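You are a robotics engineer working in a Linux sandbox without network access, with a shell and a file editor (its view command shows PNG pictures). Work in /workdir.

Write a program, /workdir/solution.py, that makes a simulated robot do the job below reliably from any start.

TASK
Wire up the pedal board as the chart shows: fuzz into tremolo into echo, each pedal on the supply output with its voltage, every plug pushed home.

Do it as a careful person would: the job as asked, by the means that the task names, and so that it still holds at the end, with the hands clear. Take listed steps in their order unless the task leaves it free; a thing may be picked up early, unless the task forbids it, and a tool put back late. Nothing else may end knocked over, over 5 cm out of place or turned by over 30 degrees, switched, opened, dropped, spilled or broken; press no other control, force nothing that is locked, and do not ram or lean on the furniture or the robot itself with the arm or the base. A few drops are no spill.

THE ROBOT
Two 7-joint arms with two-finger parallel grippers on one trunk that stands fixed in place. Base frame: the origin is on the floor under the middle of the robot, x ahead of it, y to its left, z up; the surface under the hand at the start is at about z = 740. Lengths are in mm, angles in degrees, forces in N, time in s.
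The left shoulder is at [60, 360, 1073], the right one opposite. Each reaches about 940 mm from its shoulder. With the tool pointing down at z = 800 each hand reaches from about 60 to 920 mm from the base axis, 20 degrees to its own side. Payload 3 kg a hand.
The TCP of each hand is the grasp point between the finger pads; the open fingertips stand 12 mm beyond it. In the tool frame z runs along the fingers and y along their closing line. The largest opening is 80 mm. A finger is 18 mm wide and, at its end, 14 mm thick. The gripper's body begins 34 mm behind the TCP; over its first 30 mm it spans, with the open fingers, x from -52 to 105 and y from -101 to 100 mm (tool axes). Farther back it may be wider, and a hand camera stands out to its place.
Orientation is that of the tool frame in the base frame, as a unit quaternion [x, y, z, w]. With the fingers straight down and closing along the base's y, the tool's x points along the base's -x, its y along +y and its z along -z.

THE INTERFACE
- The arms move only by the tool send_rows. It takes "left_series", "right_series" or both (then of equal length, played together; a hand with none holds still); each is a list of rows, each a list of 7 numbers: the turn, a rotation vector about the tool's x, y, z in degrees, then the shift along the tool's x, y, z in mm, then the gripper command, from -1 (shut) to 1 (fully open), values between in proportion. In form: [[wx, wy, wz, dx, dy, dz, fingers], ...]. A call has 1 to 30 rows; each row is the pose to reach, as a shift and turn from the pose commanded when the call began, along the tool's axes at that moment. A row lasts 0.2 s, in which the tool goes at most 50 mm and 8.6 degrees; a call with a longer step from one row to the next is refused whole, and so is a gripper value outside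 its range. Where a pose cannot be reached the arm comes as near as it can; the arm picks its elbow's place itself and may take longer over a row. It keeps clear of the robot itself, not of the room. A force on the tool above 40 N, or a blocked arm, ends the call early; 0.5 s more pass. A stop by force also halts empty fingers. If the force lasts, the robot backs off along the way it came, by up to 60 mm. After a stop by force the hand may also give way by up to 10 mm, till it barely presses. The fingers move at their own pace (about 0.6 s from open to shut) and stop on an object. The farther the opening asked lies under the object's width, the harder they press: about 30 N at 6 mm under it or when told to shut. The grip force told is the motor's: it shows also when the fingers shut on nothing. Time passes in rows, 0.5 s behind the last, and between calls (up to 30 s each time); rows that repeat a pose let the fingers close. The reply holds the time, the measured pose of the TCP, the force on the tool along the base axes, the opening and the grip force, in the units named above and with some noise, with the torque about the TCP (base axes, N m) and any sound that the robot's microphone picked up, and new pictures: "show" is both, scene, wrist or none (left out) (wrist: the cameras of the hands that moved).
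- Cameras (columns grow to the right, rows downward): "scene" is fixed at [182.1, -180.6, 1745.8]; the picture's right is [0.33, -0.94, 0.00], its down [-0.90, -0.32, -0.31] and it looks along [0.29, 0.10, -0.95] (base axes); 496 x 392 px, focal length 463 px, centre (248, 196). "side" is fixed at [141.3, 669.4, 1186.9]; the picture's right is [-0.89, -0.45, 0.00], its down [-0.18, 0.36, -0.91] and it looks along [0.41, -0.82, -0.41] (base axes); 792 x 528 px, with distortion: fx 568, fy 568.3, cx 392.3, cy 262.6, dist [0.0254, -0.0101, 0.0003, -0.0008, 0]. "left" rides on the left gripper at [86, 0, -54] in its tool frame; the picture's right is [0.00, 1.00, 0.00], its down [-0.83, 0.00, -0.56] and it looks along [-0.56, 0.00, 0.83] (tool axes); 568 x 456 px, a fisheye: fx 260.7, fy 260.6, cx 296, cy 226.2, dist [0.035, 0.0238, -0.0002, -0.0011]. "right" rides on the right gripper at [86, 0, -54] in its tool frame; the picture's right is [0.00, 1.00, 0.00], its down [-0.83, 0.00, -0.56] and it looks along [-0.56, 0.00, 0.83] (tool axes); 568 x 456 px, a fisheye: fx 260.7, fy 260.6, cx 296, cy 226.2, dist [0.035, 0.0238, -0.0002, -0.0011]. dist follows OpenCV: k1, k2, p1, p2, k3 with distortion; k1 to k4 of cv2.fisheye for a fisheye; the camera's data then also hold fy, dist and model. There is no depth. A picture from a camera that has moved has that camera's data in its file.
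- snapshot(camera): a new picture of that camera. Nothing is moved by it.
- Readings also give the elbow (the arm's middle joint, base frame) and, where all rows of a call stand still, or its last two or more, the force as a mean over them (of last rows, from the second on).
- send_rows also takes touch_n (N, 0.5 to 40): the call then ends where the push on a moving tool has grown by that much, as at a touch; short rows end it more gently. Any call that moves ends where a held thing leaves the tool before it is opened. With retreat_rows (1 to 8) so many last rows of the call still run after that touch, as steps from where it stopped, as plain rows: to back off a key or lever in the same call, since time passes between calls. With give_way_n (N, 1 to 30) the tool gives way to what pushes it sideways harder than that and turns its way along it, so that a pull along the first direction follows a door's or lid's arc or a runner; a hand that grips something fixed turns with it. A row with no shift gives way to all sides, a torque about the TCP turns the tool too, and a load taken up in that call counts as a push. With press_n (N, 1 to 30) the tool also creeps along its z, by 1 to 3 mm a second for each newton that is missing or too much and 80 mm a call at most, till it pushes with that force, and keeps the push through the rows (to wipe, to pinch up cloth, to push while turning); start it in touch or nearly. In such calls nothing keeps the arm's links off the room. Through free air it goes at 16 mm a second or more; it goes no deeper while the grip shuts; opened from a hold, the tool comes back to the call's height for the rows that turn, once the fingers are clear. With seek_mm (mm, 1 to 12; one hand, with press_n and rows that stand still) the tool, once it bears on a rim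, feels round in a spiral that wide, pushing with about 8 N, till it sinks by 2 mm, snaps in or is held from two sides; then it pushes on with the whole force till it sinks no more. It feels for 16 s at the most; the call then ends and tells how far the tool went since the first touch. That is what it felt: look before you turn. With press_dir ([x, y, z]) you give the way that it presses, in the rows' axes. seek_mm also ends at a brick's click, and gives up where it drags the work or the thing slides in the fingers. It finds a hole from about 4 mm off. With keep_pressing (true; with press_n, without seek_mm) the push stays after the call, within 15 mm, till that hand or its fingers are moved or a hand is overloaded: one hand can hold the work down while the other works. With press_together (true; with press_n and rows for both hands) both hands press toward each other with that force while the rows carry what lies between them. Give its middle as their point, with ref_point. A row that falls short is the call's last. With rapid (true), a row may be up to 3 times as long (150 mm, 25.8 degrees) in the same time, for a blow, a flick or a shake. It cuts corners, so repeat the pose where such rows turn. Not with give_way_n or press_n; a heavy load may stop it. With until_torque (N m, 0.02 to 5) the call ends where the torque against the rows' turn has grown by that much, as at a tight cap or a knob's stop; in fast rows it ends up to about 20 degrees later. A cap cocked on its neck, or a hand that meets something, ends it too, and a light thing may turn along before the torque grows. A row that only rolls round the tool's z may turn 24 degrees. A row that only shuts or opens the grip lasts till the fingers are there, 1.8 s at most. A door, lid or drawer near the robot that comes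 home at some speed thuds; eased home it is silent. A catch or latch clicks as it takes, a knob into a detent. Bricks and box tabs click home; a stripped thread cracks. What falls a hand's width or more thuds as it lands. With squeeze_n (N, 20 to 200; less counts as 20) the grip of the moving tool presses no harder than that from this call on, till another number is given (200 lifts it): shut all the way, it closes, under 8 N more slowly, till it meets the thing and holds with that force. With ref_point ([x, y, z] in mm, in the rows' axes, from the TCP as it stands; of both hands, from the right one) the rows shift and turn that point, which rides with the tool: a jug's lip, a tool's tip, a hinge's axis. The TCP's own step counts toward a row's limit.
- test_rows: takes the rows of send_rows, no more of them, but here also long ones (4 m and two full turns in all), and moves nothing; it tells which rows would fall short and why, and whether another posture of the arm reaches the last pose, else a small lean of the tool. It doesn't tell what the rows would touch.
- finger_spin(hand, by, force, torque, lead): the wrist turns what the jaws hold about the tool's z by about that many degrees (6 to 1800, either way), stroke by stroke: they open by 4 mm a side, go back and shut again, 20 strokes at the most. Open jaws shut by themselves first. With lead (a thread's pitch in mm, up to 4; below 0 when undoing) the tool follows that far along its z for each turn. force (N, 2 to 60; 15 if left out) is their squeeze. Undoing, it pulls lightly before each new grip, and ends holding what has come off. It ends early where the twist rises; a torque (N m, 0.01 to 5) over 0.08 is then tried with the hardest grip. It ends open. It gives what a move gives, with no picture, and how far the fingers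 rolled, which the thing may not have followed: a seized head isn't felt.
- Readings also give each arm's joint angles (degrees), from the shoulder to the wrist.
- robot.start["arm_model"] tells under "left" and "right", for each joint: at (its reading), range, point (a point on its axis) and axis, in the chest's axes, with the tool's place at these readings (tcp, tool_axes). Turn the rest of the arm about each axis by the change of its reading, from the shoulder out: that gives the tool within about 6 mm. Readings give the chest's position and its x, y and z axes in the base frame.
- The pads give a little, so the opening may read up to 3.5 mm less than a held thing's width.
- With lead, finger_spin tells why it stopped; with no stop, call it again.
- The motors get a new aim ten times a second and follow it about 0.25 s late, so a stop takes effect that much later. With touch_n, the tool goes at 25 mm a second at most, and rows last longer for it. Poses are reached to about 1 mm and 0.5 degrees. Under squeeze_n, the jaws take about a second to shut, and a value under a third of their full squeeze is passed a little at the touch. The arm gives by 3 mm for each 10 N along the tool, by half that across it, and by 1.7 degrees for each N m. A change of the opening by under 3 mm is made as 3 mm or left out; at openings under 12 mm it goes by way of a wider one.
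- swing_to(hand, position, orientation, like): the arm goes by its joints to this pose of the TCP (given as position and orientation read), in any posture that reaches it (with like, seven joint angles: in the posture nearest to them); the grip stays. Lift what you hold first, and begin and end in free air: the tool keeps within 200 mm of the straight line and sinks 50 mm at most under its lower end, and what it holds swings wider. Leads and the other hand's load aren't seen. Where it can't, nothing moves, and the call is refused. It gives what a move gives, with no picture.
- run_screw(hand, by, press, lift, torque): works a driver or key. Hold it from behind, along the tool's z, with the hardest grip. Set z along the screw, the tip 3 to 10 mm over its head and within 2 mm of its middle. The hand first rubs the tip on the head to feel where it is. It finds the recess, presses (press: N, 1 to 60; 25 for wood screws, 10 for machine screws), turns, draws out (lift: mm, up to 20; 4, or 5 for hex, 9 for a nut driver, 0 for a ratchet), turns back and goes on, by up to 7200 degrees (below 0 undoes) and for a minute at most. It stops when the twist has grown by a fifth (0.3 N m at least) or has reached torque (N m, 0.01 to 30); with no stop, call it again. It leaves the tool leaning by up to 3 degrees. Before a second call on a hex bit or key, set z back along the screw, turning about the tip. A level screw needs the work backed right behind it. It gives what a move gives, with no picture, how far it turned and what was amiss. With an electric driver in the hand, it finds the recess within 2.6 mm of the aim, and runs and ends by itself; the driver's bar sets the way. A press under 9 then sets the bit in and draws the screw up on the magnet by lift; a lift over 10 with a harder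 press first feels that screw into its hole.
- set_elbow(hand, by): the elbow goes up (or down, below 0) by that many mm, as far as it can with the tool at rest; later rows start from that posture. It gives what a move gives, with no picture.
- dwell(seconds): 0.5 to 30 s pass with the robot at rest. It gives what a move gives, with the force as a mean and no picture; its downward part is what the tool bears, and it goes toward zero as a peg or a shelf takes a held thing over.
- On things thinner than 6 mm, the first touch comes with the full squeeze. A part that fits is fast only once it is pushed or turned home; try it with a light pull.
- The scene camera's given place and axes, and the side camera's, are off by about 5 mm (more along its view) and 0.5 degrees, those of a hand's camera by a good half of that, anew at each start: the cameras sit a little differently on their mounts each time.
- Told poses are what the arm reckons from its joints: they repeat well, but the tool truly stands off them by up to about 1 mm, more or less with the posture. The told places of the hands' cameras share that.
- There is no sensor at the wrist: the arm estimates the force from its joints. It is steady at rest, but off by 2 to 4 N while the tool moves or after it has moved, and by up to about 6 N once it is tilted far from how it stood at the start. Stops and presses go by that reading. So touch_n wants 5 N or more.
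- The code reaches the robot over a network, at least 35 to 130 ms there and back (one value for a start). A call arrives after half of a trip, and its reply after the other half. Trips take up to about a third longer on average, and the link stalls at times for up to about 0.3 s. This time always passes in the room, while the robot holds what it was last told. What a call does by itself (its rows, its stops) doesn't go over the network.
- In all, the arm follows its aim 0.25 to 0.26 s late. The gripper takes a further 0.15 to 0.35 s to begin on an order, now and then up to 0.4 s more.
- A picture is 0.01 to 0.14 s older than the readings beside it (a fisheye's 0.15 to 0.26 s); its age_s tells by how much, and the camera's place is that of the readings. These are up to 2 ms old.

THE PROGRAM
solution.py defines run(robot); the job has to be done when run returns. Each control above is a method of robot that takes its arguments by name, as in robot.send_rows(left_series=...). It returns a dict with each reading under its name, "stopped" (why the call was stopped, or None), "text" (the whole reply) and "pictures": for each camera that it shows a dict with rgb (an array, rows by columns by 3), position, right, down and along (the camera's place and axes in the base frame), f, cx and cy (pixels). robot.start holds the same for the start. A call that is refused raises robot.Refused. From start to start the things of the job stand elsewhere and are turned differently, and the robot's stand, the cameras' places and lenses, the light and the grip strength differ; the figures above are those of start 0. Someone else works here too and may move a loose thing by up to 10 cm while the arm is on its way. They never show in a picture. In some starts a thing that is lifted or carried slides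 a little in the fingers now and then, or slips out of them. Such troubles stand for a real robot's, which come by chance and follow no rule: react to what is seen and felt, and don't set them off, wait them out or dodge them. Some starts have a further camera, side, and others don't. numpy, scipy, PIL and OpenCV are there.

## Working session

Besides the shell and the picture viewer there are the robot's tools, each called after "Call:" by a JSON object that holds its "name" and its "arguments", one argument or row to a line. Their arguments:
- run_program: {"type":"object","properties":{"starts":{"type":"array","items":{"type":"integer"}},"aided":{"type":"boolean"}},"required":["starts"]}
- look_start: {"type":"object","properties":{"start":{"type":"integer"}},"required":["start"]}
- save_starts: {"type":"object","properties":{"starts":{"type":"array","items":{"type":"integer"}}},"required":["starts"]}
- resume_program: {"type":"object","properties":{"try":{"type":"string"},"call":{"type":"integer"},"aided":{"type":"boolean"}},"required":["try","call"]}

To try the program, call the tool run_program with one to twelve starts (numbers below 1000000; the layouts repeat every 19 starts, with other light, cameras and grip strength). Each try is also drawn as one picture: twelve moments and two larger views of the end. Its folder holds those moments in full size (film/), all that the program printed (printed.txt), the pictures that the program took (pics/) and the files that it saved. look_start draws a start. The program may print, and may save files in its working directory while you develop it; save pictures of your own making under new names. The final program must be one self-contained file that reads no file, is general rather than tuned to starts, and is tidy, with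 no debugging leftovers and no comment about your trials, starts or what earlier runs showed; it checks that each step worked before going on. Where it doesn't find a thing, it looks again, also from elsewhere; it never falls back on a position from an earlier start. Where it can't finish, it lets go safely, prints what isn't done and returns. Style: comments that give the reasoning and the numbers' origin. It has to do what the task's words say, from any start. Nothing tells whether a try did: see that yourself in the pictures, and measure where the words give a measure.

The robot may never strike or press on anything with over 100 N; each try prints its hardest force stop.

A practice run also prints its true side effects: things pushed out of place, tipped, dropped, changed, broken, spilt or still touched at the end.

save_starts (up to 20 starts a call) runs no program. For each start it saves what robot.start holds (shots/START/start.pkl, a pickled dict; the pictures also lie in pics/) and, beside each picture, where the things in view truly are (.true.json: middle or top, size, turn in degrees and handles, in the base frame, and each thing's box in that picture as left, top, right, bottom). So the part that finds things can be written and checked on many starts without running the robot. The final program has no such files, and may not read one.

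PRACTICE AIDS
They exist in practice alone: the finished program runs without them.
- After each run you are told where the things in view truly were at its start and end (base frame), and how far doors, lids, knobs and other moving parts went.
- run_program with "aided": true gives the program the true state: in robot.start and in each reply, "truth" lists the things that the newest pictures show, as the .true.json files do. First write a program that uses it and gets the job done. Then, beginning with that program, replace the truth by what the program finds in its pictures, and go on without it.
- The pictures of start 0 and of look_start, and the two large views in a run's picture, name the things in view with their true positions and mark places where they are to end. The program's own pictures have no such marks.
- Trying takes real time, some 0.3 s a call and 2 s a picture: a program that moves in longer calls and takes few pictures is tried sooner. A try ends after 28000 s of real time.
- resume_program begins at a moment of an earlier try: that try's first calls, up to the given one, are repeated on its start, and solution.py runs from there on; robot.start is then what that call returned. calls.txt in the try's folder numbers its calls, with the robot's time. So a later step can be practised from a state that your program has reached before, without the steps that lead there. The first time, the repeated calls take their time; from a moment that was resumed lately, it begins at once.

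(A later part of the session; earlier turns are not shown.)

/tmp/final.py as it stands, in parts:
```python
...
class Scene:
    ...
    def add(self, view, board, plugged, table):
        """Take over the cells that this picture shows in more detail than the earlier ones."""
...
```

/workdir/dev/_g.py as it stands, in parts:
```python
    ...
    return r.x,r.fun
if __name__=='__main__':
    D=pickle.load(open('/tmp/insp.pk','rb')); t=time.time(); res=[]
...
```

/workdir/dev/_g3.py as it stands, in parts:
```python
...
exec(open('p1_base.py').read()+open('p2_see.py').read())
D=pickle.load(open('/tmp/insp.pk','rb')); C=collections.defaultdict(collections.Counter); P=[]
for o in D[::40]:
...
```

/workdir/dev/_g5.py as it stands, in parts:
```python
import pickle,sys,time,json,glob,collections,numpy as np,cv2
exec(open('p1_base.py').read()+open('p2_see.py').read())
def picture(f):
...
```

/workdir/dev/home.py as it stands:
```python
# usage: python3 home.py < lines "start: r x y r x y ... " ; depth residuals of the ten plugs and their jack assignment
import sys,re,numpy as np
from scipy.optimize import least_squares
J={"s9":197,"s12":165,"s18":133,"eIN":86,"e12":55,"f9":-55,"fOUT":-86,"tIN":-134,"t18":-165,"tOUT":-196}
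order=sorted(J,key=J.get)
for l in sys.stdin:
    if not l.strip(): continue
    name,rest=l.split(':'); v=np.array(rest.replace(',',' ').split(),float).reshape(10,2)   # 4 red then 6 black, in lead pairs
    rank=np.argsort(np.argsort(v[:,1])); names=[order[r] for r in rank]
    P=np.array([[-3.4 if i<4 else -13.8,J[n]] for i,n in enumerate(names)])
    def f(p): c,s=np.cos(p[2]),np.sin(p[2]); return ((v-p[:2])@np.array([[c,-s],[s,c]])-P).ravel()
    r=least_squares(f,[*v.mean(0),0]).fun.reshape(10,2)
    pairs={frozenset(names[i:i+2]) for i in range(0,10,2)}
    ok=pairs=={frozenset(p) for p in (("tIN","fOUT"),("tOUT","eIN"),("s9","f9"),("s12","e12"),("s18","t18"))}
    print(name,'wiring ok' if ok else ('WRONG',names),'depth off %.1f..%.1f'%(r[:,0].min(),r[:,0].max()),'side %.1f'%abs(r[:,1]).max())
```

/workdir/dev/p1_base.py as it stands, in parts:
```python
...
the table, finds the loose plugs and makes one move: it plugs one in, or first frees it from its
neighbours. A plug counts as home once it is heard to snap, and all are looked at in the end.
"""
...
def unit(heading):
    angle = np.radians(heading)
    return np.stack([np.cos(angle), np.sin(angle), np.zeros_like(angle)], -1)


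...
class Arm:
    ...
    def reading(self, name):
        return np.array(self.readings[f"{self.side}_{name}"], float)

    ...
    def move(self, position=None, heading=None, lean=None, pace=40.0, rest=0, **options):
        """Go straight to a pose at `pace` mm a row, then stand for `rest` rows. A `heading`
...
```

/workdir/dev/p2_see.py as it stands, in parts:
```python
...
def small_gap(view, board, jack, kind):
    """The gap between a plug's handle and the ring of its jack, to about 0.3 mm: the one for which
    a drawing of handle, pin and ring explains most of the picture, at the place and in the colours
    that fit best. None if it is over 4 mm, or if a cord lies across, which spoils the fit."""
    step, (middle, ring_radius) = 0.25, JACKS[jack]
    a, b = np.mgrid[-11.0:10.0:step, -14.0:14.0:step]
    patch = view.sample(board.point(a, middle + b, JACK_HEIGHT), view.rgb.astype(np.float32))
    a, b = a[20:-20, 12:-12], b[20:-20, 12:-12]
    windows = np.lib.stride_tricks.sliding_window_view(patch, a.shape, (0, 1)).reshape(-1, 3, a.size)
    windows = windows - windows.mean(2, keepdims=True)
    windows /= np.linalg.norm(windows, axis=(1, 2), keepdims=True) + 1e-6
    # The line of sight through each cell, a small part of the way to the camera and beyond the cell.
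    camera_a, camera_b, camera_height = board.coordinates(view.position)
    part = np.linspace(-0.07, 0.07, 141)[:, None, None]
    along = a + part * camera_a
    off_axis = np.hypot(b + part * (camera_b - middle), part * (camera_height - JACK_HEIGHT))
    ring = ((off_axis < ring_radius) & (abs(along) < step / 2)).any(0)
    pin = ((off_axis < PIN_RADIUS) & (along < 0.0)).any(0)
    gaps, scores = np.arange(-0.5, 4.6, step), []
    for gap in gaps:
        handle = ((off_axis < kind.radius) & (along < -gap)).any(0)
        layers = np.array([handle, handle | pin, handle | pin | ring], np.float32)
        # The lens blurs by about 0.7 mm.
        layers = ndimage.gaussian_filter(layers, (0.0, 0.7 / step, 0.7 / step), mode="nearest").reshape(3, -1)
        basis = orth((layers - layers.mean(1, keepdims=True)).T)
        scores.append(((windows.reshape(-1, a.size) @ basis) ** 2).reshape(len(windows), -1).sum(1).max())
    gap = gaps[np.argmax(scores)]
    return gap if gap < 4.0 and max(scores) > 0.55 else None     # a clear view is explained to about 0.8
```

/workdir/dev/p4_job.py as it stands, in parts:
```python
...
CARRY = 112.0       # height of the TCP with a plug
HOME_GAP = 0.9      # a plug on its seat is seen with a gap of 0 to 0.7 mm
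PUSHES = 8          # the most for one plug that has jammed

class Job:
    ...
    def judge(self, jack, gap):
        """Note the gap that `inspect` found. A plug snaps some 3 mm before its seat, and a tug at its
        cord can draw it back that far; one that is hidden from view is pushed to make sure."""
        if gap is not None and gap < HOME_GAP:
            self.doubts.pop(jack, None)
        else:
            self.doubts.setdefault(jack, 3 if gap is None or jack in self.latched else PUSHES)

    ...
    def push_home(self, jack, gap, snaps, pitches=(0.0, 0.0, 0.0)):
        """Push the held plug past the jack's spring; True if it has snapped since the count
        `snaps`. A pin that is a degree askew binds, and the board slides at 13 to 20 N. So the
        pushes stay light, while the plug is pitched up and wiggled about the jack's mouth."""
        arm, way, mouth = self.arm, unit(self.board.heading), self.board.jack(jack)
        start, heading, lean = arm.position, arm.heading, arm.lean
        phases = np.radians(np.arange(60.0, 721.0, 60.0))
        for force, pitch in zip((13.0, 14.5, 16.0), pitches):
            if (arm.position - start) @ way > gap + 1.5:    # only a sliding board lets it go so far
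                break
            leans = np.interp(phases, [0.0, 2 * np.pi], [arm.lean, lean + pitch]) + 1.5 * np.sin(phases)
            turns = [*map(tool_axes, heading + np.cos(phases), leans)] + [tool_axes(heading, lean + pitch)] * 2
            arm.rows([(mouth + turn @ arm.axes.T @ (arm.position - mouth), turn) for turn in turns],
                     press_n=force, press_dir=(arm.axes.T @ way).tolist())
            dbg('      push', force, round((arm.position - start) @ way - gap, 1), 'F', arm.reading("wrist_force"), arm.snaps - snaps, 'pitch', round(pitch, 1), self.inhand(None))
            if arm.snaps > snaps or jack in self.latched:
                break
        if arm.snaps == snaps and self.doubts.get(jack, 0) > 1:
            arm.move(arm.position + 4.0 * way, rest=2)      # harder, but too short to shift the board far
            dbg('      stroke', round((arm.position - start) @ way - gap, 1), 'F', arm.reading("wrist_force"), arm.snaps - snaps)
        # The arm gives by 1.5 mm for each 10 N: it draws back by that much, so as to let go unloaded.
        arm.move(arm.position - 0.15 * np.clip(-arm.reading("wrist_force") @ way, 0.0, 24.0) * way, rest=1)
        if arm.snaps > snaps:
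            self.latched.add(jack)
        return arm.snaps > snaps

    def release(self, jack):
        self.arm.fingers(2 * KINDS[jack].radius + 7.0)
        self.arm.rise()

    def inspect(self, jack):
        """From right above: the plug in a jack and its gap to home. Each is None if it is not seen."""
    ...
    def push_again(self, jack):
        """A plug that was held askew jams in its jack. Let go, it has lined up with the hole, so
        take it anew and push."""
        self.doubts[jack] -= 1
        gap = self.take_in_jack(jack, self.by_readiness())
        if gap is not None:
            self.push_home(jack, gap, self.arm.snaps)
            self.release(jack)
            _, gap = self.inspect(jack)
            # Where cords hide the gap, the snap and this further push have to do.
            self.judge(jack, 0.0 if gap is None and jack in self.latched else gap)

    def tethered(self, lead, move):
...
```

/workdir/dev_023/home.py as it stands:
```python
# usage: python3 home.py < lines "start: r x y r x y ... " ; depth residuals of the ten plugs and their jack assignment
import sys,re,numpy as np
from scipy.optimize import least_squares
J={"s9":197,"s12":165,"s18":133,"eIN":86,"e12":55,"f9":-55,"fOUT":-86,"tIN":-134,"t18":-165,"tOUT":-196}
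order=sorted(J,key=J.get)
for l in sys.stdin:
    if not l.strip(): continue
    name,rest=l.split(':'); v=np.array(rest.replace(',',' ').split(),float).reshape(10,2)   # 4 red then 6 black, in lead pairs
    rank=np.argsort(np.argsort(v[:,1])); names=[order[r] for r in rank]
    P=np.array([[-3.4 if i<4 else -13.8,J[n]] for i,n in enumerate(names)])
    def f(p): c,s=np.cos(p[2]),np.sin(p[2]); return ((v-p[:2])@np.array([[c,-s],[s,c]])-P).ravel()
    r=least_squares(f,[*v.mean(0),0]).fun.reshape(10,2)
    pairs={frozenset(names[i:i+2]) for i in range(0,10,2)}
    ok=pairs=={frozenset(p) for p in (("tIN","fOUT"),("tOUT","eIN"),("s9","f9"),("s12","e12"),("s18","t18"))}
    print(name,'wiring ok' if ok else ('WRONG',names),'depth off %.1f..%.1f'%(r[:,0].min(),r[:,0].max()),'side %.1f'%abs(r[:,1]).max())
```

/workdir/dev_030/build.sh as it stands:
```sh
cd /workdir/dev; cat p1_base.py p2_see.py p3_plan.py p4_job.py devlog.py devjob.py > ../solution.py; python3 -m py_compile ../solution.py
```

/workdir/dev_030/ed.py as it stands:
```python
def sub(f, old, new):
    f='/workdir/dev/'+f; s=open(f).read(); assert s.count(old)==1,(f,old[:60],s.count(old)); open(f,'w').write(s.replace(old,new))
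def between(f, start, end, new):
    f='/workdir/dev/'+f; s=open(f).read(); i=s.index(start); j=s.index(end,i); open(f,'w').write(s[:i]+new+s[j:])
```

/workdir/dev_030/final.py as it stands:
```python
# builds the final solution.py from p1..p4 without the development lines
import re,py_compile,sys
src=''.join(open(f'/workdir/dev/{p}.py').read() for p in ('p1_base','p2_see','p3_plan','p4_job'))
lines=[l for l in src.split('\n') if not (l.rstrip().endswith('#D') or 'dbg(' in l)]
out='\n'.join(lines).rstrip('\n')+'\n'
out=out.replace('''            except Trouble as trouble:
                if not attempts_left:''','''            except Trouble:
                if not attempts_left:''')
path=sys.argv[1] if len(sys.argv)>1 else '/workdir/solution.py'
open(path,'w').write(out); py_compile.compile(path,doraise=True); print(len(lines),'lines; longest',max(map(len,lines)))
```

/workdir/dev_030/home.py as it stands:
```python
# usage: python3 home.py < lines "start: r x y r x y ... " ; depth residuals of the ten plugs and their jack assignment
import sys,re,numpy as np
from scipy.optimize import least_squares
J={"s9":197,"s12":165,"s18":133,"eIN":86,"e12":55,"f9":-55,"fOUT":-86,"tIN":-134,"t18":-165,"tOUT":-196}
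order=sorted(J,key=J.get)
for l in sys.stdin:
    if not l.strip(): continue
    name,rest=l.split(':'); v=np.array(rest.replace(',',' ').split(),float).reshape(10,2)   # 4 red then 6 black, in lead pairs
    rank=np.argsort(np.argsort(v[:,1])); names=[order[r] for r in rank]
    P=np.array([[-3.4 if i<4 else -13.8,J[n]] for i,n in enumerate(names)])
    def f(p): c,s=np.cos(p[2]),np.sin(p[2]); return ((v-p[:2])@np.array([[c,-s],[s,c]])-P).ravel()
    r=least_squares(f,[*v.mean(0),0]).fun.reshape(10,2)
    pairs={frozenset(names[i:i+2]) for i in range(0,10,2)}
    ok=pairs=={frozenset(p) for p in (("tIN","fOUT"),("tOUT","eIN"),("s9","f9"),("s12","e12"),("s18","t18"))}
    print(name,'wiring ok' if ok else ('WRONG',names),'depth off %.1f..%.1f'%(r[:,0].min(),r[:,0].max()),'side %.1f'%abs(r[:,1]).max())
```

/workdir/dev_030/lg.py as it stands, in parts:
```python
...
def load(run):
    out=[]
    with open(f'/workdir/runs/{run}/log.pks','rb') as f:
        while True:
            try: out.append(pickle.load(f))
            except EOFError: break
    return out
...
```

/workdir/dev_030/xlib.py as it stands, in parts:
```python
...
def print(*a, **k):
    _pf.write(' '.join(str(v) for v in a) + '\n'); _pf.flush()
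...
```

```bash
cd /workdir/dev; cat > _e.py <<'EOF'
from ed import *
sub('p4_job.py','''            if arm.snaps > snaps or jack in self.latched:
                break
''','''            if arm.snaps > snaps:
                break
''')
between('p4_job.py','''        if arm.snaps == snaps and self.doubts.get(jack, 0) > 1:''','''    def release(self, jack):''','''        # A plug that has jammed before gets a good 10 N more. The others get up to 15 N, as the
        # wiggling can end on a push too weak for the last millimetre.
        jammed = arm.snaps == snaps and self.doubts.get(jack, 0) > 1
        self.stroke(GIVE * (11.0 if jammed else np.clip(15.0 + arm.reading("wrist_force") @ way, 0.0, 6.0)))
        if arm.snaps > snaps:
            self.latched.add(jack)
        return arm.snaps > snaps

    def stroke(self, length):
        """A straight push, which can shift the board by no more than its length. The arm then draws
        back by most of what it has given, so as to let go with little load."""
        arm, way = self.arm, unit(self.board.heading)
        arm.move(arm.position + length * way, pace=2.5, rest=2)
        dbg('      stroke', round(length, 1), 'F', arm.reading("wrist_force"))
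        arm.move(arm.position - 0.7 * GIVE * np.clip(-arm.reading("wrist_force") @ way, 0.0, 24.0) * way, rest=1)

''')
sub('p4_job.py','''        if gap is not None:
            self.push_home(jack, gap, self.arm.snaps)
            self.release(jack)
            _, gap = self.inspect(jack)
            # Where cords hide the gap, the snap and this further push have to do.
            self.judge(jack, 0.0 if gap is None and jack in self.latched else gap)
''','''        if gap is None:
            return
        if gap <= (4.0 if jack in self.latched else 2.5):
            # It is past the spring, so no snap would end a lasting push before the board slides.
            self.stroke(min(gap, 2.0) + 17.0 * GIVE)
        else:
            self.push_home(jack, gap, self.arm.snaps)
        self.release(jack)
        _, gap = self.inspect(jack)
        # Where cords hide the gap, the snap and this further push have to do.
        self.judge(jack, 0.0 if gap is None and jack in self.latched else gap)
''')
sub('p4_job.py','''HOME_GAP = 0.9      # a plug on its seat is seen with a gap of 0 to 0.7 mm
''','''HOME_GAP = 0.9      # a plug on its seat is seen with a gap of 0 to 0.75 mm
GIVE = 0.35         # mm that a stretched arm yields for each N of a level push, as measured
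''')
sub('p1_base.py','''neighbours. A plug counts as home once it is heard to snap, and all are looked at in the end.''','''neighbours. Each plug is pushed till it is heard to snap; in the end the gap between each plug and
its jack is measured, and any plug that is not on its seat is pushed again.''')
EOF
python3 _e.py; python3 final.py; cd ..; python3 -m pyflakes solution.py 2>/dev/null; grep -n "def push_home" -A48 solution.py; grep -n "def push_again" -A22 solution.py
```

```text
1772 lines; longest 120
1507:    def push_home(self, jack, gap, snaps, pitches=(0.0, 0.0, 0.0)):
1508-        """Push the held plug past the jack's spring; True if it has snapped since the count
1509-        `snaps`. A pin that is a degree askew binds, and the board slides at 13 to 20 N. So the
1510-        pushes stay light, while the plug is pitched up and wiggled about the jack's mouth."""
1511-        arm, way, mouth = self.arm, unit(self.board.heading), self.board.jack(jack)
1512-        start, heading, lean = arm.position, arm.heading, arm.lean
1513-        phases = np.radians(np.arange(60.0, 721.0, 60.0))
1514-        for force, pitch in zip((13.0, 14.5, 16.0), pitches):
1515-            if (arm.position - start) @ way > gap + 1.5:    # only a sliding board lets it go so far
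1516-                break
1517-            leans = np.interp(phases, [0.0, 2 * np.pi], [arm.lean, lean + pitch]) + 1.5 * np.sin(phases)
1518-            turns = [*map(tool_axes, heading + np.cos(phases), leans)] + [tool_axes(heading, lean + pitch)] * 2
1519-            arm.rows([(mouth + turn @ arm.axes.T @ (arm.position - mouth), turn) for turn in turns],
1520-                     press_n=force, press_dir=(arm.axes.T @ way).tolist())
1521-            if arm.snaps > snaps:
1522-                break
1523-        # A plug that has jammed before gets a good 10 N more. The others get up to 15 N, as the
1524-        # wiggling can end on a push too weak for the last millimetre.
1525-        jammed = arm.snaps == snaps and self.doubts.get(jack, 0) > 1
1526-        self.stroke(GIVE * (11.0 if jammed else np.clip(15.0 + arm.reading("wrist_force") @ way, 0.0, 6.0)))
1527-        if arm.snaps > snaps:
1528-            self.latched.add(jack)
1529-        return arm.snaps > snaps
1530-
1531-    def stroke(self, length):
1532-        """A straight push, which can shift the board by no more than its length. The arm then draws
1533-        back by most of what it has given, so as to let go with little load."""
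1534-        arm, way = self.arm, unit(self.board.heading)
1535-        arm.move(arm.position + length * way, pace=2.5, rest=2)
1536-        arm.move(arm.position - 0.7 * GIVE * np.clip(-arm.reading("wrist_force") @ way, 0.0, 24.0) * way, rest=1)
1537-
1538-    def release(self, jack):
1539-        self.arm.fingers(2 * KINDS[jack].radius + 7.0)
1540-        self.arm.rise()
1541-
1542-    def inspect(self, jack):
1543-        """From right above: the plug in a jack and its gap to home. Each is None if it is not seen."""
1544-        kind, b, plug = KINDS[jack], JACKS[jack][0], None
1545-        for aside in (0.0, 40.0):       # a cord that lies across may spoil one view
1546-            view = self.look(5.0, b - np.sign(b) * aside, 110.0, 0.0, -20.0)
1547-            plug = plug or plug_in_jack(view, self.board, jack, kind)
1548-            gap = small_gap(view, self.board, jack, kind)
1549-            if gap is not None and (plug or gap < 2.5):     # an empty jack fits a wide gap, too
1550-                return plug, gap
1551-        gap = SEAT - self.board.coordinates(plug.shoulder)[0] if plug else 0.0     # to 1 or 2 mm only
1552-        return plug, gap if gap > 3.0 else None
1553-
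1554-    def take_in_jack(self, jack, arms):
1555-        """Shut the fingers on the plug in a jack. Gives its gap to home, or None if it is gone."""
1578:    def push_again(self, jack):
1579-        """A plug that was held askew jams in its jack. Let go, it has lined up with the hole, so
1580-        take it anew and push."""
1581-        self.doubts[jack] -= 1
1582-        gap = self.take_in_jack(jack, self.by_readiness())
1583-        if gap is None:
1584-            return
1585-        if gap <= (4.0 if jack in self.latched else 2.5):
1586-            # It is past the spring, so no snap would end a lasting push before the board slides.
1587-            self.stroke(min(gap, 2.0) + 17.0 * GIVE)
1588-        else:
1589-            self.push_home(jack, gap, self.arm.snaps)
1590-        self.release(jack)
1591-        _, gap = self.inspect(jack)
1592-        # Where cords hide the gap, the snap and this further push have to do.
1593-        self.judge(jack, 0.0 if gap is None and jack in self.latched else gap)
1594-
1595-    def tethered(self, lead, move):
1596-        """Whether the plug in the hand belongs to a half-done lead. It is drawn slowly away from
1597-        that lead's jack, till the cord pulls or would have had to. Another lead's plug is left
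1598-        out there, and the one that lies nearest to the jack becomes the next guess."""
1599-        (jack,), arm, (shortest, longest) = self.plugged.intersection(lead.jacks), self.arm, lead.kind.cord_lengths
1600-        anchor = self.board.point(-PLUG_TAIL, JACKS[jack][0], CARRY)
```

```bash
cd /workdir/dev; cat > _g6.py <<'EOF'
import pickle,sys,time,collections,numpy as np,cv2
from multiprocessing import Pool
src=open('p1_base.py').read()+open('p2_see.py').read()
A={};exec(src,A)
W={};exec(src.replace("np.mgrid[-11.0:10.0:step, -14.0:14.0:step]","np.mgrid[-14.0:13.0:step, -15.0:15.0:step]").replace("a[20:-20, 12:-12], b[20:-20, 12:-12]","a[32:-32, 16:-16], b[32:-32, 16:-16]"),W)
D=pickle.load(open('/tmp/insp.pk','rb'))
def f(i):
    o=D[i]; org,h,m=o['ex']; r=[]
    for M in (A,W):
        t=time.process_time(); r.append(M['small_gap'](M['View'](o['pic'],m),M['Board'](org,h),o['jack'],M['POWER' if 'V' in o['jack'] else 'PATCH'])); t=time.process_time()-t
    return r,t
if __name__=='__main__':
    R=[f(i) for i in range(0,len(D),2)]
    print(len(R),'time',np.mean([t for _,t in R]),[r for r,_ in R if r[0]!=r[1]])
EOF
OMP_NUM_THREADS=2 timeout 560 python3 _g6.py
```

```text
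347 time 0.5437467107146957 [[np.float64(-0.25), np.float64(0.0)]]
```

```bash
cd /workdir/dev; cat > _e.py <<'EOF'
from ed import *
sub('p2_see.py',"np.mgrid[-11.0:10.0:step, -14.0:14.0:step]","np.mgrid[-14.0:13.0:step, -15.0:15.0:step]")
sub('p2_see.py',"a[20:-20, 12:-12], b[20:-20, 12:-12]","a[32:-32, 16:-16], b[32:-32, 16:-16]       # the drawing may shift by 8 mm along and 4 mm across")
EOF
python3 _e.py; python3 final.py; cd ..; cp solution.py final_034.py; grep -nE "dbg|#D|\.tag|self\.note|truth" solution.py; python3 - <<'EOF'
import ast,builtins
src=open('/workdir/solution.py').read(); t=ast.parse(src)
defined=set(dir(builtins))
for n in ast.walk(t):
    if isinstance(n,(ast.FunctionDef,ast.ClassDef)): defined.add(n.name)
    elif isinstance(n,ast.Name) and isinstance(n.ctx,ast.Store): defined.add(n.id)
    elif isinstance(n,ast.arg): defined.add(n.arg)
    elif isinstance(n,ast.alias): defined.add(n.asname or n.name)
    elif isinstance(n,ast.ExceptHandler) and n.name: defined.add(n.name)
print('undefined',{n.id for n in ast.walk(t) if isinstance(n,ast.Name) and n.id not in defined})
used={n.id for n in ast.walk(t) if isinstance(n,ast.Name) and isinstance(n.ctx,ast.Load)}|{n.attr for n in ast.walk(t) if isinstance(n,ast.Attribute)}
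print('unused',{n for n in defined-set(dir(builtins)) if n not in used})
EOF
```

```text
1772 lines; longest 120
undefined set()
unused {'_', '__init__'}
```

Call:
{"name": "run_program", "arguments": {
  "starts": [1012,1013,1014,1015,1016,1017,1018,1019,1020,1021,1022,1023]
}}

```text
start 1012: the program ran to its end; ended at 1067 s after 350 calls; force stops 0; side effects: none; picture: runs/034_start1012/film.png
truly, at the start (base frame, mm): red patch lead middle [470.0, -44.0, 745.0]; red patch plug middle [449.0, 93.0, 746.0], turned -180.0 degrees; red patch plug middle [491.0, 93.0, 747.0], turned 177.0 degrees; red patch lead middle [441.0, 55.0, 744.0]; red patch plug middle [404.0, 189.0, 746.0], turned -174.0 degrees; red patch plug middle [446.0, 193.0, 746.0], turned -174.0 degrees; black power lead middle [636.0, -412.0, 743.0]; black power plug middle [513.0, -475.0, 745.0], turned -73.0 degrees; black power plug middle [501.0, -437.0, 745.0], turned -73.0 degrees; black power lead middle [631.0, -342.0, 742.0]; black power plug middle [515.0, -398.0, 745.0], turned -75.0 degrees; black power plug middle [505.0, -360.0, 745.0], turned -75.0 degrees; black power lead middle [614.0, 64.0, 742.0]; black power plug middle [534.0, 176.0, 745.0], turned -153.0 degrees; black power plug middle [570.0, 195.0, 745.0], turned -153.0 degrees; pedal board middle [670.0, -38.0, 780.0], turned -89.0 degrees
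truly, at the end (base frame, mm): red patch lead middle [472.0, -157.0, 758.0]; red patch plug middle [604.0, -120.0, 780.0], turned 90.0 degrees; red patch plug middle [605.0, -168.0, 780.0], turned 90.0 degrees; red patch lead middle [491.0, -95.0, 763.0]; red patch plug middle [601.0, 52.0, 780.0], turned 91.0 degrees; red patch plug middle [607.0, -230.0, 780.0], turned 91.0 degrees; black power lead middle [469.0, 53.0, 761.0]; black power plug middle [589.0, 131.0, 780.0], turned 92.0 degrees; black power plug middle [591.0, 20.0, 780.0], turned 92.0 degrees; black power lead middle [516.0, 35.0, 764.0]; black power plug middle [588.0, 163.0, 780.0], turned 90.0 degrees; black power plug middle [593.0, -89.0, 780.0], turned 90.0 degrees; black power lead middle [547.0, -47.0, 768.0]; black power plug middle [590.0, 99.0, 780.0], turned -90.0 degrees; black power plug middle [596.0, -200.0, 780.0], turned 96.0 degrees
All five leads are plugged in and home.

start 1013: the program ran to its end; ended at 1684 s after 535 calls; force stops 0; side effects: none; picture: runs/034_start1013/film.png
truly, at the start (base frame, mm): red patch lead middle [402.0, 66.0, 746.0]; red patch plug middle [451.0, 196.0, 746.0], turned 148.0 degrees; red patch plug middle [485.0, 176.0, 746.0], turned 148.0 degrees; red patch lead middle [437.0, 21.0, 747.0]; red patch plug middle [337.0, 116.0, 746.0], turned -145.0 degrees; red patch plug middle [368.0, 141.0, 746.0], turned -146.0 degrees; black power lead middle [509.0, -373.0, 743.0]; black power plug middle [411.0, -472.0, 745.0], turned -54.0 degrees; black power plug middle [388.0, -439.0, 745.0], turned -54.0 degrees; black power lead middle [569.0, -332.0, 744.0]; black power plug middle [448.0, -379.0, 745.0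], turned -76.0 degrees; black power plug middle [441.0, -340.0, 745.0], turned -79.0 degrees; black power lead middle [506.0, -135.0, 742.0]; black power plug middle [464.0, -3.0, 745.0], turned -168.0 degrees; black power plug middle [503.0, 5.0, 745.0], turned -168.0 degrees; pedal board middle [615.0, -5.0, 780.0], turned -92.0 degrees
truly, at the end (base frame, mm): red patch lead middle [433.0, -62.0, 759.0]; red patch plug middle [542.0, -131.0, 780.0], turned -93.0 degrees; red patch plug middle [544.0, -83.0, 780.0], turned -93.0 degrees; red patch lead middle [463.0, -55.0, 767.0]; red patch plug middle [540.0, -193.0, 780.0], turned 87.0 degrees; red patch plug middle [552.0, 89.0, 780.0], turned -92.0 degrees; black power lead middle [447.0, 97.0, 759.0]; black power plug middle [545.0, 168.0, 780.0], turned 88.0 degrees; black power plug middle [540.0, 58.0, 780.0], turned -93.0 degrees; black power lead middle [467.0, 71.0, 761.0]; black power plug middle [546.0, 200.0, 780.0], turned 87.0 degrees; black power plug middle [536.0, -52.0, 780.0], turned 87.0 degrees; black power lead middle [500.0, -52.0, 771.0]; black power plug middle [544.0, 136.0, 780.0], turned 87.0 degrees; black power plug middle [531.0, -162.0, 780.0], turned 88.0 degrees
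All five leads are plugged in and home.

start 1014: the program ran to its end; ended at 1069 s after 338 calls; force stops 0; side effects: none; picture: runs/034_start1014/film.png
truly, at the start (base frame, mm): red patch lead middle [561.0, 32.0, 743.0]; red patch plug middle [486.0, 148.0, 746.0], turned -156.0 degrees; red patch plug middle [523.0, 164.0, 746.0], turned -156.0 degrees; red patch lead middle [442.0, -123.0, 744.0]; red patch plug middle [371.0, -4.0, 746.0], turned -158.0 degrees; red patch plug middle [408.0, 11.0, 746.0], turned -158.0 degrees; black power lead middle [551.0, -511.0, 742.0]; black power plug middle [415.0, -540.0, 745.0], turned -88.0 degrees; black power plug middle [414.0, -500.0, 745.0], turned -88.0 degrees; black power lead middle [557.0, -429.0, 742.0]; black power plug middle [428.0, -435.0, 745.0], turned -99.0 degrees; black power plug middle [434.0, -395.0, 745.0], turned -99.0 degrees; black power lead middle [505.0, -204.0, 744.0]; black power plug middle [521.0, -67.0, 745.0], turned 163.0 degrees; black power plug middle [559.0, -79.0, 745.0], turned 163.0 degrees; pedal board middle [678.0, -56.0, 780.0], turned -90.0 degrees
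truly, at the end (base frame, mm): red patch lead middle [531.0, -116.0, 756.0]; red patch plug middle [611.0, -137.0, 780.0], turned -89.0 degrees; red patch plug middle [611.0, -185.0, 780.0], turned 89.0 degrees; red patch lead middle [518.0, -111.0, 780.0]; red patch plug middle [609.0, 35.0, 780.0], turned 90.0 degrees; red patch plug middle [611.0, -247.0, 780.0], turned 90.0 degrees; black power lead middle [479.0, 31.0, 764.0]; black power plug middle [599.0, 114.0, 780.0], turned -98.0 degrees; black power plug middle [599.0, 4.0, 780.0], turned 91.0 degrees; black power lead middle [524.0, -31.0, 774.0]; black power plug middle [598.0, 145.0, 780.0], turned -88.0 degrees; black power plug middle [600.0, -106.0, 780.0], turned 89.0 degrees; black power lead middle [506.0, -68.0, 759.0]; black power plug middle [599.0, 82.0, 780.0], turned -89.0 degrees; black power plug middle [601.0, -216.0, 780.0], turned -90.0 degrees
All five leads are plugged in and home.

start 1015: the program ran to its end; ended at 1127 s after 361 calls; force stops 0; side effects: none; picture: runs/034_start1015/film.png
truly, at the start (base frame, mm): red patch lead middle [423.0, -94.0, 746.0]; red patch plug middle [400.0, 43.0, 746.0], turned -180.0 degrees; red patch plug middle [440.0, 43.0, 746.0], turned 178.0 degrees; red patch lead middle [346.0, -83.0, 744.0]; red patch plug middle [318.0, 53.0, 746.0], turned -178.0 degrees; red patch plug middle [359.0, 54.0, 747.0], turned 179.0 degrees; black power lead middle [605.0, -478.0, 742.0]; black power plug middle [475.0, -525.0, 745.0], turned -82.0 degrees; black power plug middle [469.0, -486.0, 745.0], turned -82.0 degrees; black power lead middle [491.0, -403.0, 742.0]; black power plug middle [371.0, -452.0,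 745.0], turned -79.0 degrees; black power plug middle [364.0, -413.0, 745.0], turned -79.0 degrees; black power lead middle [488.0, -192.0, 742.0]; black power plug middle [452.0, -57.0, 745.0], turned -177.0 degrees; black power plug middle [492.0, -55.0, 745.0], turned -177.0 degrees; pedal board middle [612.0, -79.0, 780.0], turned -89.0 degrees
truly, at the end (base frame, mm): red patch lead middle [412.0, -198.0, 772.0]; red patch plug middle [547.0, -161.0, 780.0], turned -89.0 degrees; red patch plug middle [547.0, -209.0, 780.0], turned 90.0 degrees; red patch lead middle [432.0, -134.0, 760.0]; red patch plug middle [545.0, 11.0, 780.0], turned 91.0 degrees; red patch plug middle [548.0, -271.0, 780.0], turned 90.0 degrees; black power lead middle [419.0, -7.0, 761.0]; black power plug middle [533.0, 89.0, 780.0], turned 91.0 degrees; black power plug middle [535.0, -20.0, 780.0], turned 89.0 degrees; black power lead middle [460.0, 14.0, 759.0]; black power plug middle [533.0, 122.0, 780.0], turned 91.0 degrees; black power plug middle [536.0, -130.0, 780.0], turned 90.0 degrees; black power lead middle [459.0, -97.0, 768.0]; black power plug middle [538.0, -240.0, 780.0], turned 92.0 degrees; black power plug middle [534.0, 57.0, 780.0], turned 90.0 degrees
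All five leads are plugged in and home.

start 1016: the program ran to its end; ended at 1093 s after 358 calls; force stops 0; side effects: none; picture: runs/034_start1016/film.png
truly, at the start (base frame, mm): red patch lead middle [523.0, -135.0, 747.0]; red patch plug middle [520.0, 1.0, 747.0], turned 168.0 degrees; red patch plug middle [560.0, 0.0, 746.0], turned 170.0 degrees; red patch lead middle [513.0, -18.0, 743.0]; red patch plug middle [467.0, 113.0, 746.0], turned -169.0 degrees; red patch plug middle [506.0, 121.0, 746.0], turned -169.0 degrees; black power lead middle [664.0, -536.0, 742.0]; black power plug middle [530.0, -572.0, 745.0], turned -87.0 degrees; black power plug middle [528.0, -532.0, 745.0], turned -87.0 degrees; black power lead middle [630.0, -431.0, 743.0]; black power plug middle [512.0, -484.0, 745.0], turned -76.0 degrees; black power plug middle [502.0, -445.0, 745.0], turned -77.0 degrees; black power lead middle [541.0, -228.0, 743.0]; black power plug middle [521.0, -90.0, 746.0], turned -169.0 degrees; black power plug middle [560.0, -92.0, 745.0], turned 178.0 degrees; pedal board middle [708.0, -160.0, 780.0], turned -86.0 degrees
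truly, at the end (base frame, mm): red patch lead middle [527.0, -239.0, 775.0]; red patch plug middle [646.0, -244.0, 780.0], turned 93.0 degrees; red patch plug middle [648.0, -292.0, 780.0], turned 93.0 degrees; red patch lead middle [531.0, -217.0, 761.0]; red patch plug middle [635.0, -73.0, 780.0], turned 93.0 degrees; red patch plug middle [652.0, -354.0, 780.0], turned 91.0 degrees; black power lead middle [497.0, -86.0, 767.0]; black power plug middle [621.0, 5.0, 780.0], turned -86.0 degrees; black power plug middle [627.0, -104.0, 780.0], turned 93.0 degrees; black power lead middle [546.0, -92.0, 757.0]; black power plug middle [617.0, 37.0, 780.0], turned 89.0 degrees; black power plug middle [634.0, -214.0, 780.0], turned 92.0 degrees; black power lead middle [548.0, -182.0, 762.0]; black power plug middle [622.0, -26.0, 780.0], turned 92.0 degrees; black power plug middle [640.0, -324.0, 780.0], turned 98.0 degrees
All five leads are plugged in and home.

start 1017: the program ran to its end; ended at 1235 s after 383 calls; force stops 0; side effects: none; picture: runs/034_start1017/film.png
truly, at the start (base frame, mm): red patch lead middle [549.0, 112.0, 745.0]; red patch plug middle [536.0, 250.0, 746.0], turned 177.0 degrees; red patch plug middle [576.0, 247.0, 746.0], turned 179.0 degrees; red patch lead middle [483.0, -94.0, 744.0]; red patch plug middle [475.0, 45.0, 746.0], turned 173.0 degrees; red patch plug middle [515.0, 40.0, 749.0], turned 167.0 degrees; black power lead middle [586.0, -451.0, 742.0]; black power plug middle [447.0, -447.0, 745.0], turned -104.0 degrees; black power plug middle [456.0, -408.0, 745.0], turned -104.0 degrees; black power lead middle [709.0, -376.0, 742.0]; black power plug middle [586.0, -338.0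, 745.0], turned -118.0 degrees; black power plug middle [604.0, -303.0, 745.0], turned -118.0 degrees; black power lead middle [597.0, 58.0, 743.0]; black power plug middle [504.0, 169.0, 746.0], turned -140.0 degrees; black power plug middle [551.0, 183.0, 745.0], turned -149.0 degrees; pedal board middle [732.0, -18.0, 780.0], turned -81.0 degrees
truly, at the end (base frame, mm): red patch lead middle [609.0, -69.0, 777.0]; red patch plug middle [652.0, 61.0, 780.0], turned -81.0 degrees; red patch plug middle [698.0, -217.0, 780.0], turned 100.0 degrees; red patch lead middle [561.0, -168.0, 759.0]; red patch plug middle [688.0, -156.0, 780.0], turned 99.0 degrees; red patch plug middle [680.0, -108.0, 780.0], turned 99.0 degrees; black power lead middle [529.0, 33.0, 762.0]; black power plug middle [629.0, 137.0, 780.0], turned 100.0 degrees; black power plug middle [647.0, 29.0, 780.0], turned 99.0 degrees; black power lead middle [577.0, -1.0, 766.0]; black power plug middle [623.0, 169.0, 780.0], turned -79.0 degrees; black power plug middle [665.0, -79.0, 779.0], turned 91.0 degrees; black power lead middle [587.0, -57.0, 765.0]; black power plug middle [634.0, 105.0, 780.0], turned -79.0 degrees; black power plug middle [683.0, -188.0, 780.0], turned 99.0 degrees
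All five leads are plugged in and home.

start 1018: the program ran to its end; ended at 899 s after 289 calls; force stops 0; side effects: none; picture: runs/034_start1018/film.png
truly, at the start (base frame, mm): red patch lead middle [359.0, -213.0, 744.0]; red patch plug middle [354.0, -75.0, 746.0], turned 172.0 degrees; red patch plug middle [395.0, -80.0, 747.0], turned 169.0 degrees; red patch lead middle [289.0, -81.0, 733.0]; red patch plug middle [313.0, 50.0, 746.0], turned -14.0 degrees; red patch plug middle [351.0, 41.0, 746.0], turned -14.0 degrees; black power lead middle [557.0, -468.0, 742.0]; black power plug middle [444.0, -547.0, 745.0], turned -63.0 degrees; black power plug middle [426.0, -511.0, 745.0], turned -63.0 degrees; black power lead middle [576.0, -427.0, 743.0]; black power plug middle [447.0, -439.0, 745.0], turned -95.0 degrees; black power plug middle [451.0, -399.0, 745.0], turned -95.0 degrees; black power lead middle [533.0, -120.0, 742.0]; black power plug middle [467.0, 1.0, 745.0], turned -160.0 degrees; black power plug middle [505.0, 15.0, 745.0], turned -160.0 degrees; pedal board middle [636.0, -70.0, 780.0], turned -88.0 degrees
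truly, at the end (base frame, mm): red patch lead middle [437.0, -187.0, 763.0]; red patch plug middle [571.0, -152.0, 780.0], turned 91.0 degrees; red patch plug middle [573.0, -200.0, 780.0], turned 91.0 degrees; red patch lead middle [457.0, -122.0, 766.0]; red patch plug middle [566.0, 19.0, 780.0], turned 92.0 degrees; red patch plug middle [575.0, -262.0, 780.0], turned -88.0 degrees; black power lead middle [452.0, -3.0, 762.0]; black power plug middle [554.0, 98.0, 781.0], turned 84.0 degrees; black power plug middle [557.0, -12.0, 780.0], turned 92.0 degrees; black power lead middle [473.0, 3.0, 759.0]; black power plug middle [553.0, 130.0, 780.0], turned -88.0 degrees; black power plug middle [560.0, -122.0, 780.0], turned 91.0 degrees; black power lead middle [521.0, -87.0, 765.0]; black power plug middle [555.0, 66.0, 780.0], turned 90.0 degrees; black power plug middle [564.0, -232.0, 780.0], turned 92.0 degrees
All five leads are plugged in and home.

start 1019: the program ran to its end; ended at 1320 s after 432 calls; force stops 0; side effects: none; picture: runs/034_start1019/film.png
truly, at the start (base frame, mm): red patch lead middle [384.0, -222.0, 745.0]; red patch plug middle [362.0, -86.0, 746.0], turned -180.0 degrees; red patch plug middle [409.0, -83.0, 746.0], turned 174.0 degrees; red patch lead middle [318.0, -31.0, 744.0]; red patch plug middle [324.0, 108.0, 746.0], turned 168.0 degrees; red patch plug middle [364.0, 99.0, 747.0], turned 165.0 degrees; black power lead middle [433.0, -540.0, 742.0]; black power plug middle [300.0, -580.0, 745.0], turned -83.0 degrees; black power plug middle [295.0, -540.0, 745.0], turned -83.0 degrees; black power lead middle [412.0, -442.0, 742.0]; black power plug middle [298.0, -502.0, 745.0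], turned -73.0 degrees; black power plug middle [286.0, -464.0, 745.0], turned -73.0 degrees; black power lead middle [418.0, -120.0, 743.0]; black power plug middle [424.0, 19.0, 745.0], turned 168.0 degrees; black power plug middle [463.0, 10.0, 745.0], turned 167.0 degrees; pedal board middle [577.0, -78.0, 780.0], turned -85.0 degrees
truly, at the end (base frame, mm): red patch lead middle [402.0, -149.0, 763.0]; red patch plug middle [501.0, 7.0, 780.0], turned 95.0 degrees; red patch plug middle [528.0, -274.0, 780.0], turned 95.0 degrees; red patch lead middle [385.0, -203.0, 762.0]; red patch plug middle [517.0, -165.0, 780.0], turned 95.0 degrees; red patch plug middle [522.0, -212.0, 780.0], turned 95.0 degrees; black power lead middle [383.0, -34.0, 759.0]; black power plug middle [481.0, 116.0, 780.0], turned -87.0 degrees; black power plug middle [504.0, -135.0, 780.0], turned 96.0 degrees; black power lead middle [412.0, -99.0, 764.0]; black power plug middle [514.0, -244.0, 780.0], turned 94.0 degrees; black power plug middle [487.0, 52.0, 780.0], turned 96.0 degrees; black power lead middle [396.0, -34.0, 753.0]; black power plug middle [494.0, -25.0, 780.0], turned -81.0 degrees; black power plug middle [484.0, 84.0, 780.0], turned 94.0 degrees
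All five leads are plugged in and home.

start 1020: the program ran to its end; ended at 937 s after 305 calls; force stops 0; side effects: none; picture: runs/034_start1020/film.png
truly, at the start (base frame, mm): red patch lead middle [486.0, -4.0, 744.0]; red patch plug middle [425.0, 119.0, 746.0], turned -163.0 degrees; red patch plug middle [462.0, 134.0, 746.0], turned -157.0 degrees; red patch lead middle [353.0, -97.0, 744.0]; red patch plug middle [333.0, 41.0, 746.0], turned 178.0 degrees; red patch plug middle [375.0, 39.0, 747.0], turned 174.0 degrees; black power lead middle [611.0, -524.0, 743.0]; black power plug middle [477.0, -504.0, 745.0], turned -101.0 degrees; black power plug middle [485.0, -465.0, 745.0], turned -101.0 degrees; black power lead middle [499.0, -455.0, 742.0]; black power plug middle [370.0, -463.0, 745.0], turned -97.0 degrees; black power plug middle [375.0, -423.0, 745.0], turned -97.0 degrees; black power lead middle [453.0, -120.0, 744.0]; black power plug middle [443.0, 20.0, 751.0], turned -17.0 degrees; black power plug middle [433.0, -4.0, 746.0], turned 24.0 degrees; pedal board middle [613.0, -108.0, 780.0], turned -94.0 degrees
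truly, at the end (base frame, mm): red patch lead middle [468.0, -148.0, 755.0]; red patch plug middle [540.0, -184.0, 780.0], turned -93.0 degrees; red patch plug middle [537.0, -232.0, 780.0], turned 86.0 degrees; red patch lead middle [427.0, -146.0, 763.0]; red patch plug middle [551.0, -13.0, 780.0], turned 86.0 degrees; red patch plug middle [533.0, -294.0, 780.0], turned 86.0 degrees; black power lead middle [450.0, -35.0, 764.0]; black power plug middle [548.0, 99.0, 780.0], turned -94.0 degrees; black power plug middle [532.0, -152.0, 780.0], turned 85.0 degrees; black power lead middle [437.0, -8.0, 765.0]; black power plug middle [539.0, -43.0, 780.0], turned 86.0 degrees; black power plug middle [546.0, 67.0, 780.0], turned 87.0 degrees; black power lead middle [462.0, -137.0, 757.0]; black power plug middle [525.0, -262.0, 780.0], turned 86.0 degrees; black power plug middle [544.0, 35.0, 780.0], turned 86.0 degrees
All five leads are plugged in and home.

start 1021: the program ran to its end; ended at 1259 s after 401 calls; force stops 0; side effects: none; picture: runs/034_start1021/film.png
truly, at the start (base frame, mm): red patch lead middle [570.0, 122.0, 745.0]; red patch plug middle [546.0, 258.0, 746.0], turned -176.0 degrees; red patch plug middle [585.0, 259.0, 746.0], turned -180.0 degrees; red patch lead middle [381.0, 45.0, 744.0]; red patch plug middle [403.0, 182.0, 746.0], turned 162.0 degrees; red patch plug middle [441.0, 169.0, 747.0], turned 159.0 degrees; black power lead middle [650.0, -318.0, 743.0]; black power plug middle [541.0, -402.0, 748.0], turned -89.0 degrees; black power plug middle [523.0, -370.0, 746.0], turned -44.0 degrees; black power lead middle [503.0, -372.0, 743.0]; black power plug middle [375.0, -352.0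, 745.0], turned -107.0 degrees; black power plug middle [387.0, -314.0, 745.0], turned -108.0 degrees; black power lead middle [615.0, 42.0, 744.0]; black power plug middle [515.0, 138.0, 745.0], turned -137.0 degrees; black power plug middle [570.0, 174.0, 745.0], turned -160.0 degrees; pedal board middle [714.0, 57.0, 780.0], turned -88.0 degrees
truly, at the end (base frame, mm): red patch lead middle [554.0, -45.0, 761.0]; red patch plug middle [649.0, -26.0, 780.0], turned -88.0 degrees; red patch plug middle [651.0, -74.0, 780.0], turned 91.0 degrees; red patch lead middle [534.0, 2.0, 763.0]; red patch plug middle [645.0, 146.0, 780.0], turned 91.0 degrees; red patch plug middle [652.0, -135.0, 780.0], turned 91.0 degrees; black power lead middle [527.0, 121.0, 761.0]; black power plug middle [631.0, 257.0, 780.0], turned -92.0 degrees; black power plug middle [638.0, 5.0, 780.0], turned 91.0 degrees; black power lead middle [530.0, 146.0, 770.0]; black power plug middle [632.0, 225.0, 780.0], turned 91.0 degrees; black power plug middle [635.0, 115.0, 780.0], turned 91.0 degrees; black power lead middle [589.0, 7.0, 772.0]; black power plug middle [633.0, 193.0, 780.0], turned 92.0 degrees; black power plug middle [641.0, -105.0, 780.0], turned 92.0 degrees
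All five leads are plugged in and home.

start 1022: the program ran to its end; ended at 1349 s after 414 calls; force stops 0; side effects: none; picture: runs/034_start1022/film.png
truly, at the start (base frame, mm): red patch lead middle [510.0, 5.0, 745.0]; red patch plug middle [481.0, 138.0, 746.0], turned -177.0 degrees; red patch plug middle [505.0, 143.0, 746.0], turned -174.0 degrees; red patch lead middle [525.0, 109.0, 744.0]; red patch plug middle [474.0, 239.0, 746.0], turned -168.0 degrees; red patch plug middle [514.0, 247.0, 746.0], turned -168.0 degrees; black power lead middle [629.0, -377.0, 742.0]; black power plug middle [496.0, -414.0, 745.0], turned -85.0 degrees; black power plug middle [492.0, -374.0, 745.0], turned -85.0 degrees; black power lead middle [586.0, -291.0, 742.0]; black power plug middle [464.0, -333.0, 745.0], turned -82.0 degrees; black power plug middle [458.0, -293.0, 745.0], turned -82.0 degrees; black power lead middle [599.0, 32.0, 742.0]; black power plug middle [564.0, 168.0, 745.0], turned -178.0 degrees; black power plug middle [604.0, 169.0, 745.0], turned -178.0 degrees; pedal board middle [716.0, 4.0, 780.0], turned -93.0 degrees
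truly, at the end (base frame, mm): red patch lead middle [561.0, -52.0, 760.0]; red patch plug middle [654.0, 98.0, 780.0], turned -93.0 degrees; red patch plug middle [640.0, -184.0, 780.0], turned 88.0 degrees; red patch lead middle [545.0, -43.0, 756.0]; red patch plug middle [646.0, -74.0, 780.0], turned -93.0 degrees; red patch plug middle [643.0, -122.0, 780.0], turned 86.0 degrees; black power lead middle [525.0, 95.0, 760.0]; black power plug middle [647.0, 177.0, 780.0], turned 83.0 degrees; black power plug middle [642.0, 67.0, 780.0], turned 88.0 degrees; black power lead middle [557.0, 82.0, 757.0]; black power plug middle [649.0, 209.0, 780.0], turned -92.0 degrees; black power plug middle [637.0, -42.0, 780.0], turned 87.0 degrees; black power lead middle [569.0, -6.0, 759.0]; black power plug middle [632.0, -152.0, 780.0], turned 87.0 degrees; black power plug middle [646.0, 145.0, 780.0], turned 87.0 degrees
All five leads are plugged in and home.

start 1023: the program ran to its end; ended at 1146 s after 368 calls; force stops 0; side effects: none; picture: runs/034_start1023/film.png
truly, at the start (base frame, mm): red patch lead middle [473.0, 146.0, 745.0]; red patch plug middle [447.0, 283.0, 746.0], turned -180.0 degrees; red patch plug middle [488.0, 283.0, 746.0], turned -180.0 degrees; red patch lead middle [419.0, 107.0, 746.0]; red patch plug middle [362.0, 233.0, 746.0], turned -165.0 degrees; red patch plug middle [402.0, 243.0, 746.0], turned -166.0 degrees; black power lead middle [560.0, -269.0, 742.0]; black power plug middle [469.0, -374.0, 745.0], turned -53.0 degrees; black power plug middle [445.0, -342.0, 745.0], turned -53.0 degrees; black power lead middle [447.0, -207.0, 742.0]; black power plug middle [341.0, -281.0,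 745.0], turned -67.0 degrees; black power plug middle [325.0, -244.0, 745.0], turned -67.0 degrees; black power lead middle [494.0, 21.0, 743.0]; black power plug middle [472.0, 157.0, 745.0], turned 178.0 degrees; black power plug middle [512.0, 156.0, 745.0], turned 178.0 degrees; pedal board middle [635.0, 87.0, 780.0], turned -95.0 degrees
truly, at the end (base frame, mm): red patch lead middle [472.0, -7.0, 764.0]; red patch plug middle [556.0, -36.0, 780.0], turned 85.0 degrees; red patch plug middle [561.0, 12.0, 780.0], turned 85.0 degrees; red patch lead middle [454.0, 43.0, 770.0]; red patch plug middle [577.0, 183.0, 780.0], turned -95.0 degrees; red patch plug middle [550.0, -97.0, 780.0], turned 84.0 degrees; black power lead middle [442.0, 180.0, 765.0]; black power plug middle [574.0, 263.0, 780.0], turned -95.0 degrees; black power plug middle [564.0, 154.0, 780.0], turned 85.0 degrees; black power lead middle [487.0, 178.0, 767.0]; black power plug middle [577.0, 295.0, 780.0], turned -95.0 degrees; black power plug middle [553.0, 44.0, 780.0], turned 84.0 degrees; black power lead middle [476.0, 68.0, 767.0]; black power plug middle [543.0, -65.0, 780.0], turned 84.0 degrees; black power plug middle [571.0, 231.0, 780.0], turned 84.0 degrees
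All five leads are plugged in and home.
```

```bash
cd /workdir; python3 dev/home.py <<'EOF'
1012: 604 -120 605 -168 601 52 607 -230 589 131 591 20 588 163 593 -89 590 99 596 -200
1013: 542 -131 544 -83 540 -193 552 89 545 168 540 58 546 200 536 -52 544 136 531 -162
1014: 611 -137 611 -185 609 35 611 -247 599 114 599 4 598 145 600 -106 599 82 601 -216
1015: 547 -161 547 -209 545 11 548 -271 533 89 535 -20 533 122 536 -130 538 -240 534 57
1016: 646 -244 648 -292 635 -73 652 -354 621 5 627 -104 617 37 634 -214 622 -26 640 -324
1017: 652 61 698 -217 688 -156 680 -108 629 137 647 29 623 169 665 -79 634 105 683 -188
1018: 571 -152 573 -200 566 19 575 -262 554 98 557 -12 553 130 560 -122 555 66 564 -232
1019: 501 7 528 -274 517 -165 522 -212 481 116 504 -135 514 -244 487 52 494 -25 484 84
1020: 540 -184 537 -232 551 -13 533 -294 548 99 532 -152 539 -43 546 67 525 -262 544 35
1021: 649 -26 651 -74 645 146 652 -135 631 257 638 5 632 225 635 115 633 193 641 -105
1022: 654 98 640 -184 646 -74 643 -122 647 177 642 67 649 209 637 -42 632 -152 646 145
1023: 556 -36 561 12 577 183 550 -97 574 263 564 154 577 295 553 44 543 -65 571 231
EOF
cmp solution.py final_034.py && echo same; cat runs/034_*/printed.txt | sort | uniq -c
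```

```text
1012 wiring ok depth off -0.4..0.5 side 0.8
1013 wiring ok depth off -0.5..0.5 side 0.4
1014 wiring ok depth off -0.5..0.5 side 0.9
1015 wiring ok depth off -0.5..0.5 side 0.7
1016 wiring ok depth off -1.1..0.9 side 0.6
1017 wiring ok depth off -0.4..0.3 side 0.8
1018 wiring ok depth off -0.6..0.5 side 0.5
1019 wiring ok depth off -0.4..0.5 side 0.5
1020 wiring ok depth off -0.2..0.3 side 0.5
1021 wiring ok depth off -0.3..0.4 side 0.7
1022 wiring ok depth off -0.4..0.5 side 0.5
1023 wiring ok depth off -0.3..0.4 side 0.5
same
     12 All five leads are plugged in and home.
```

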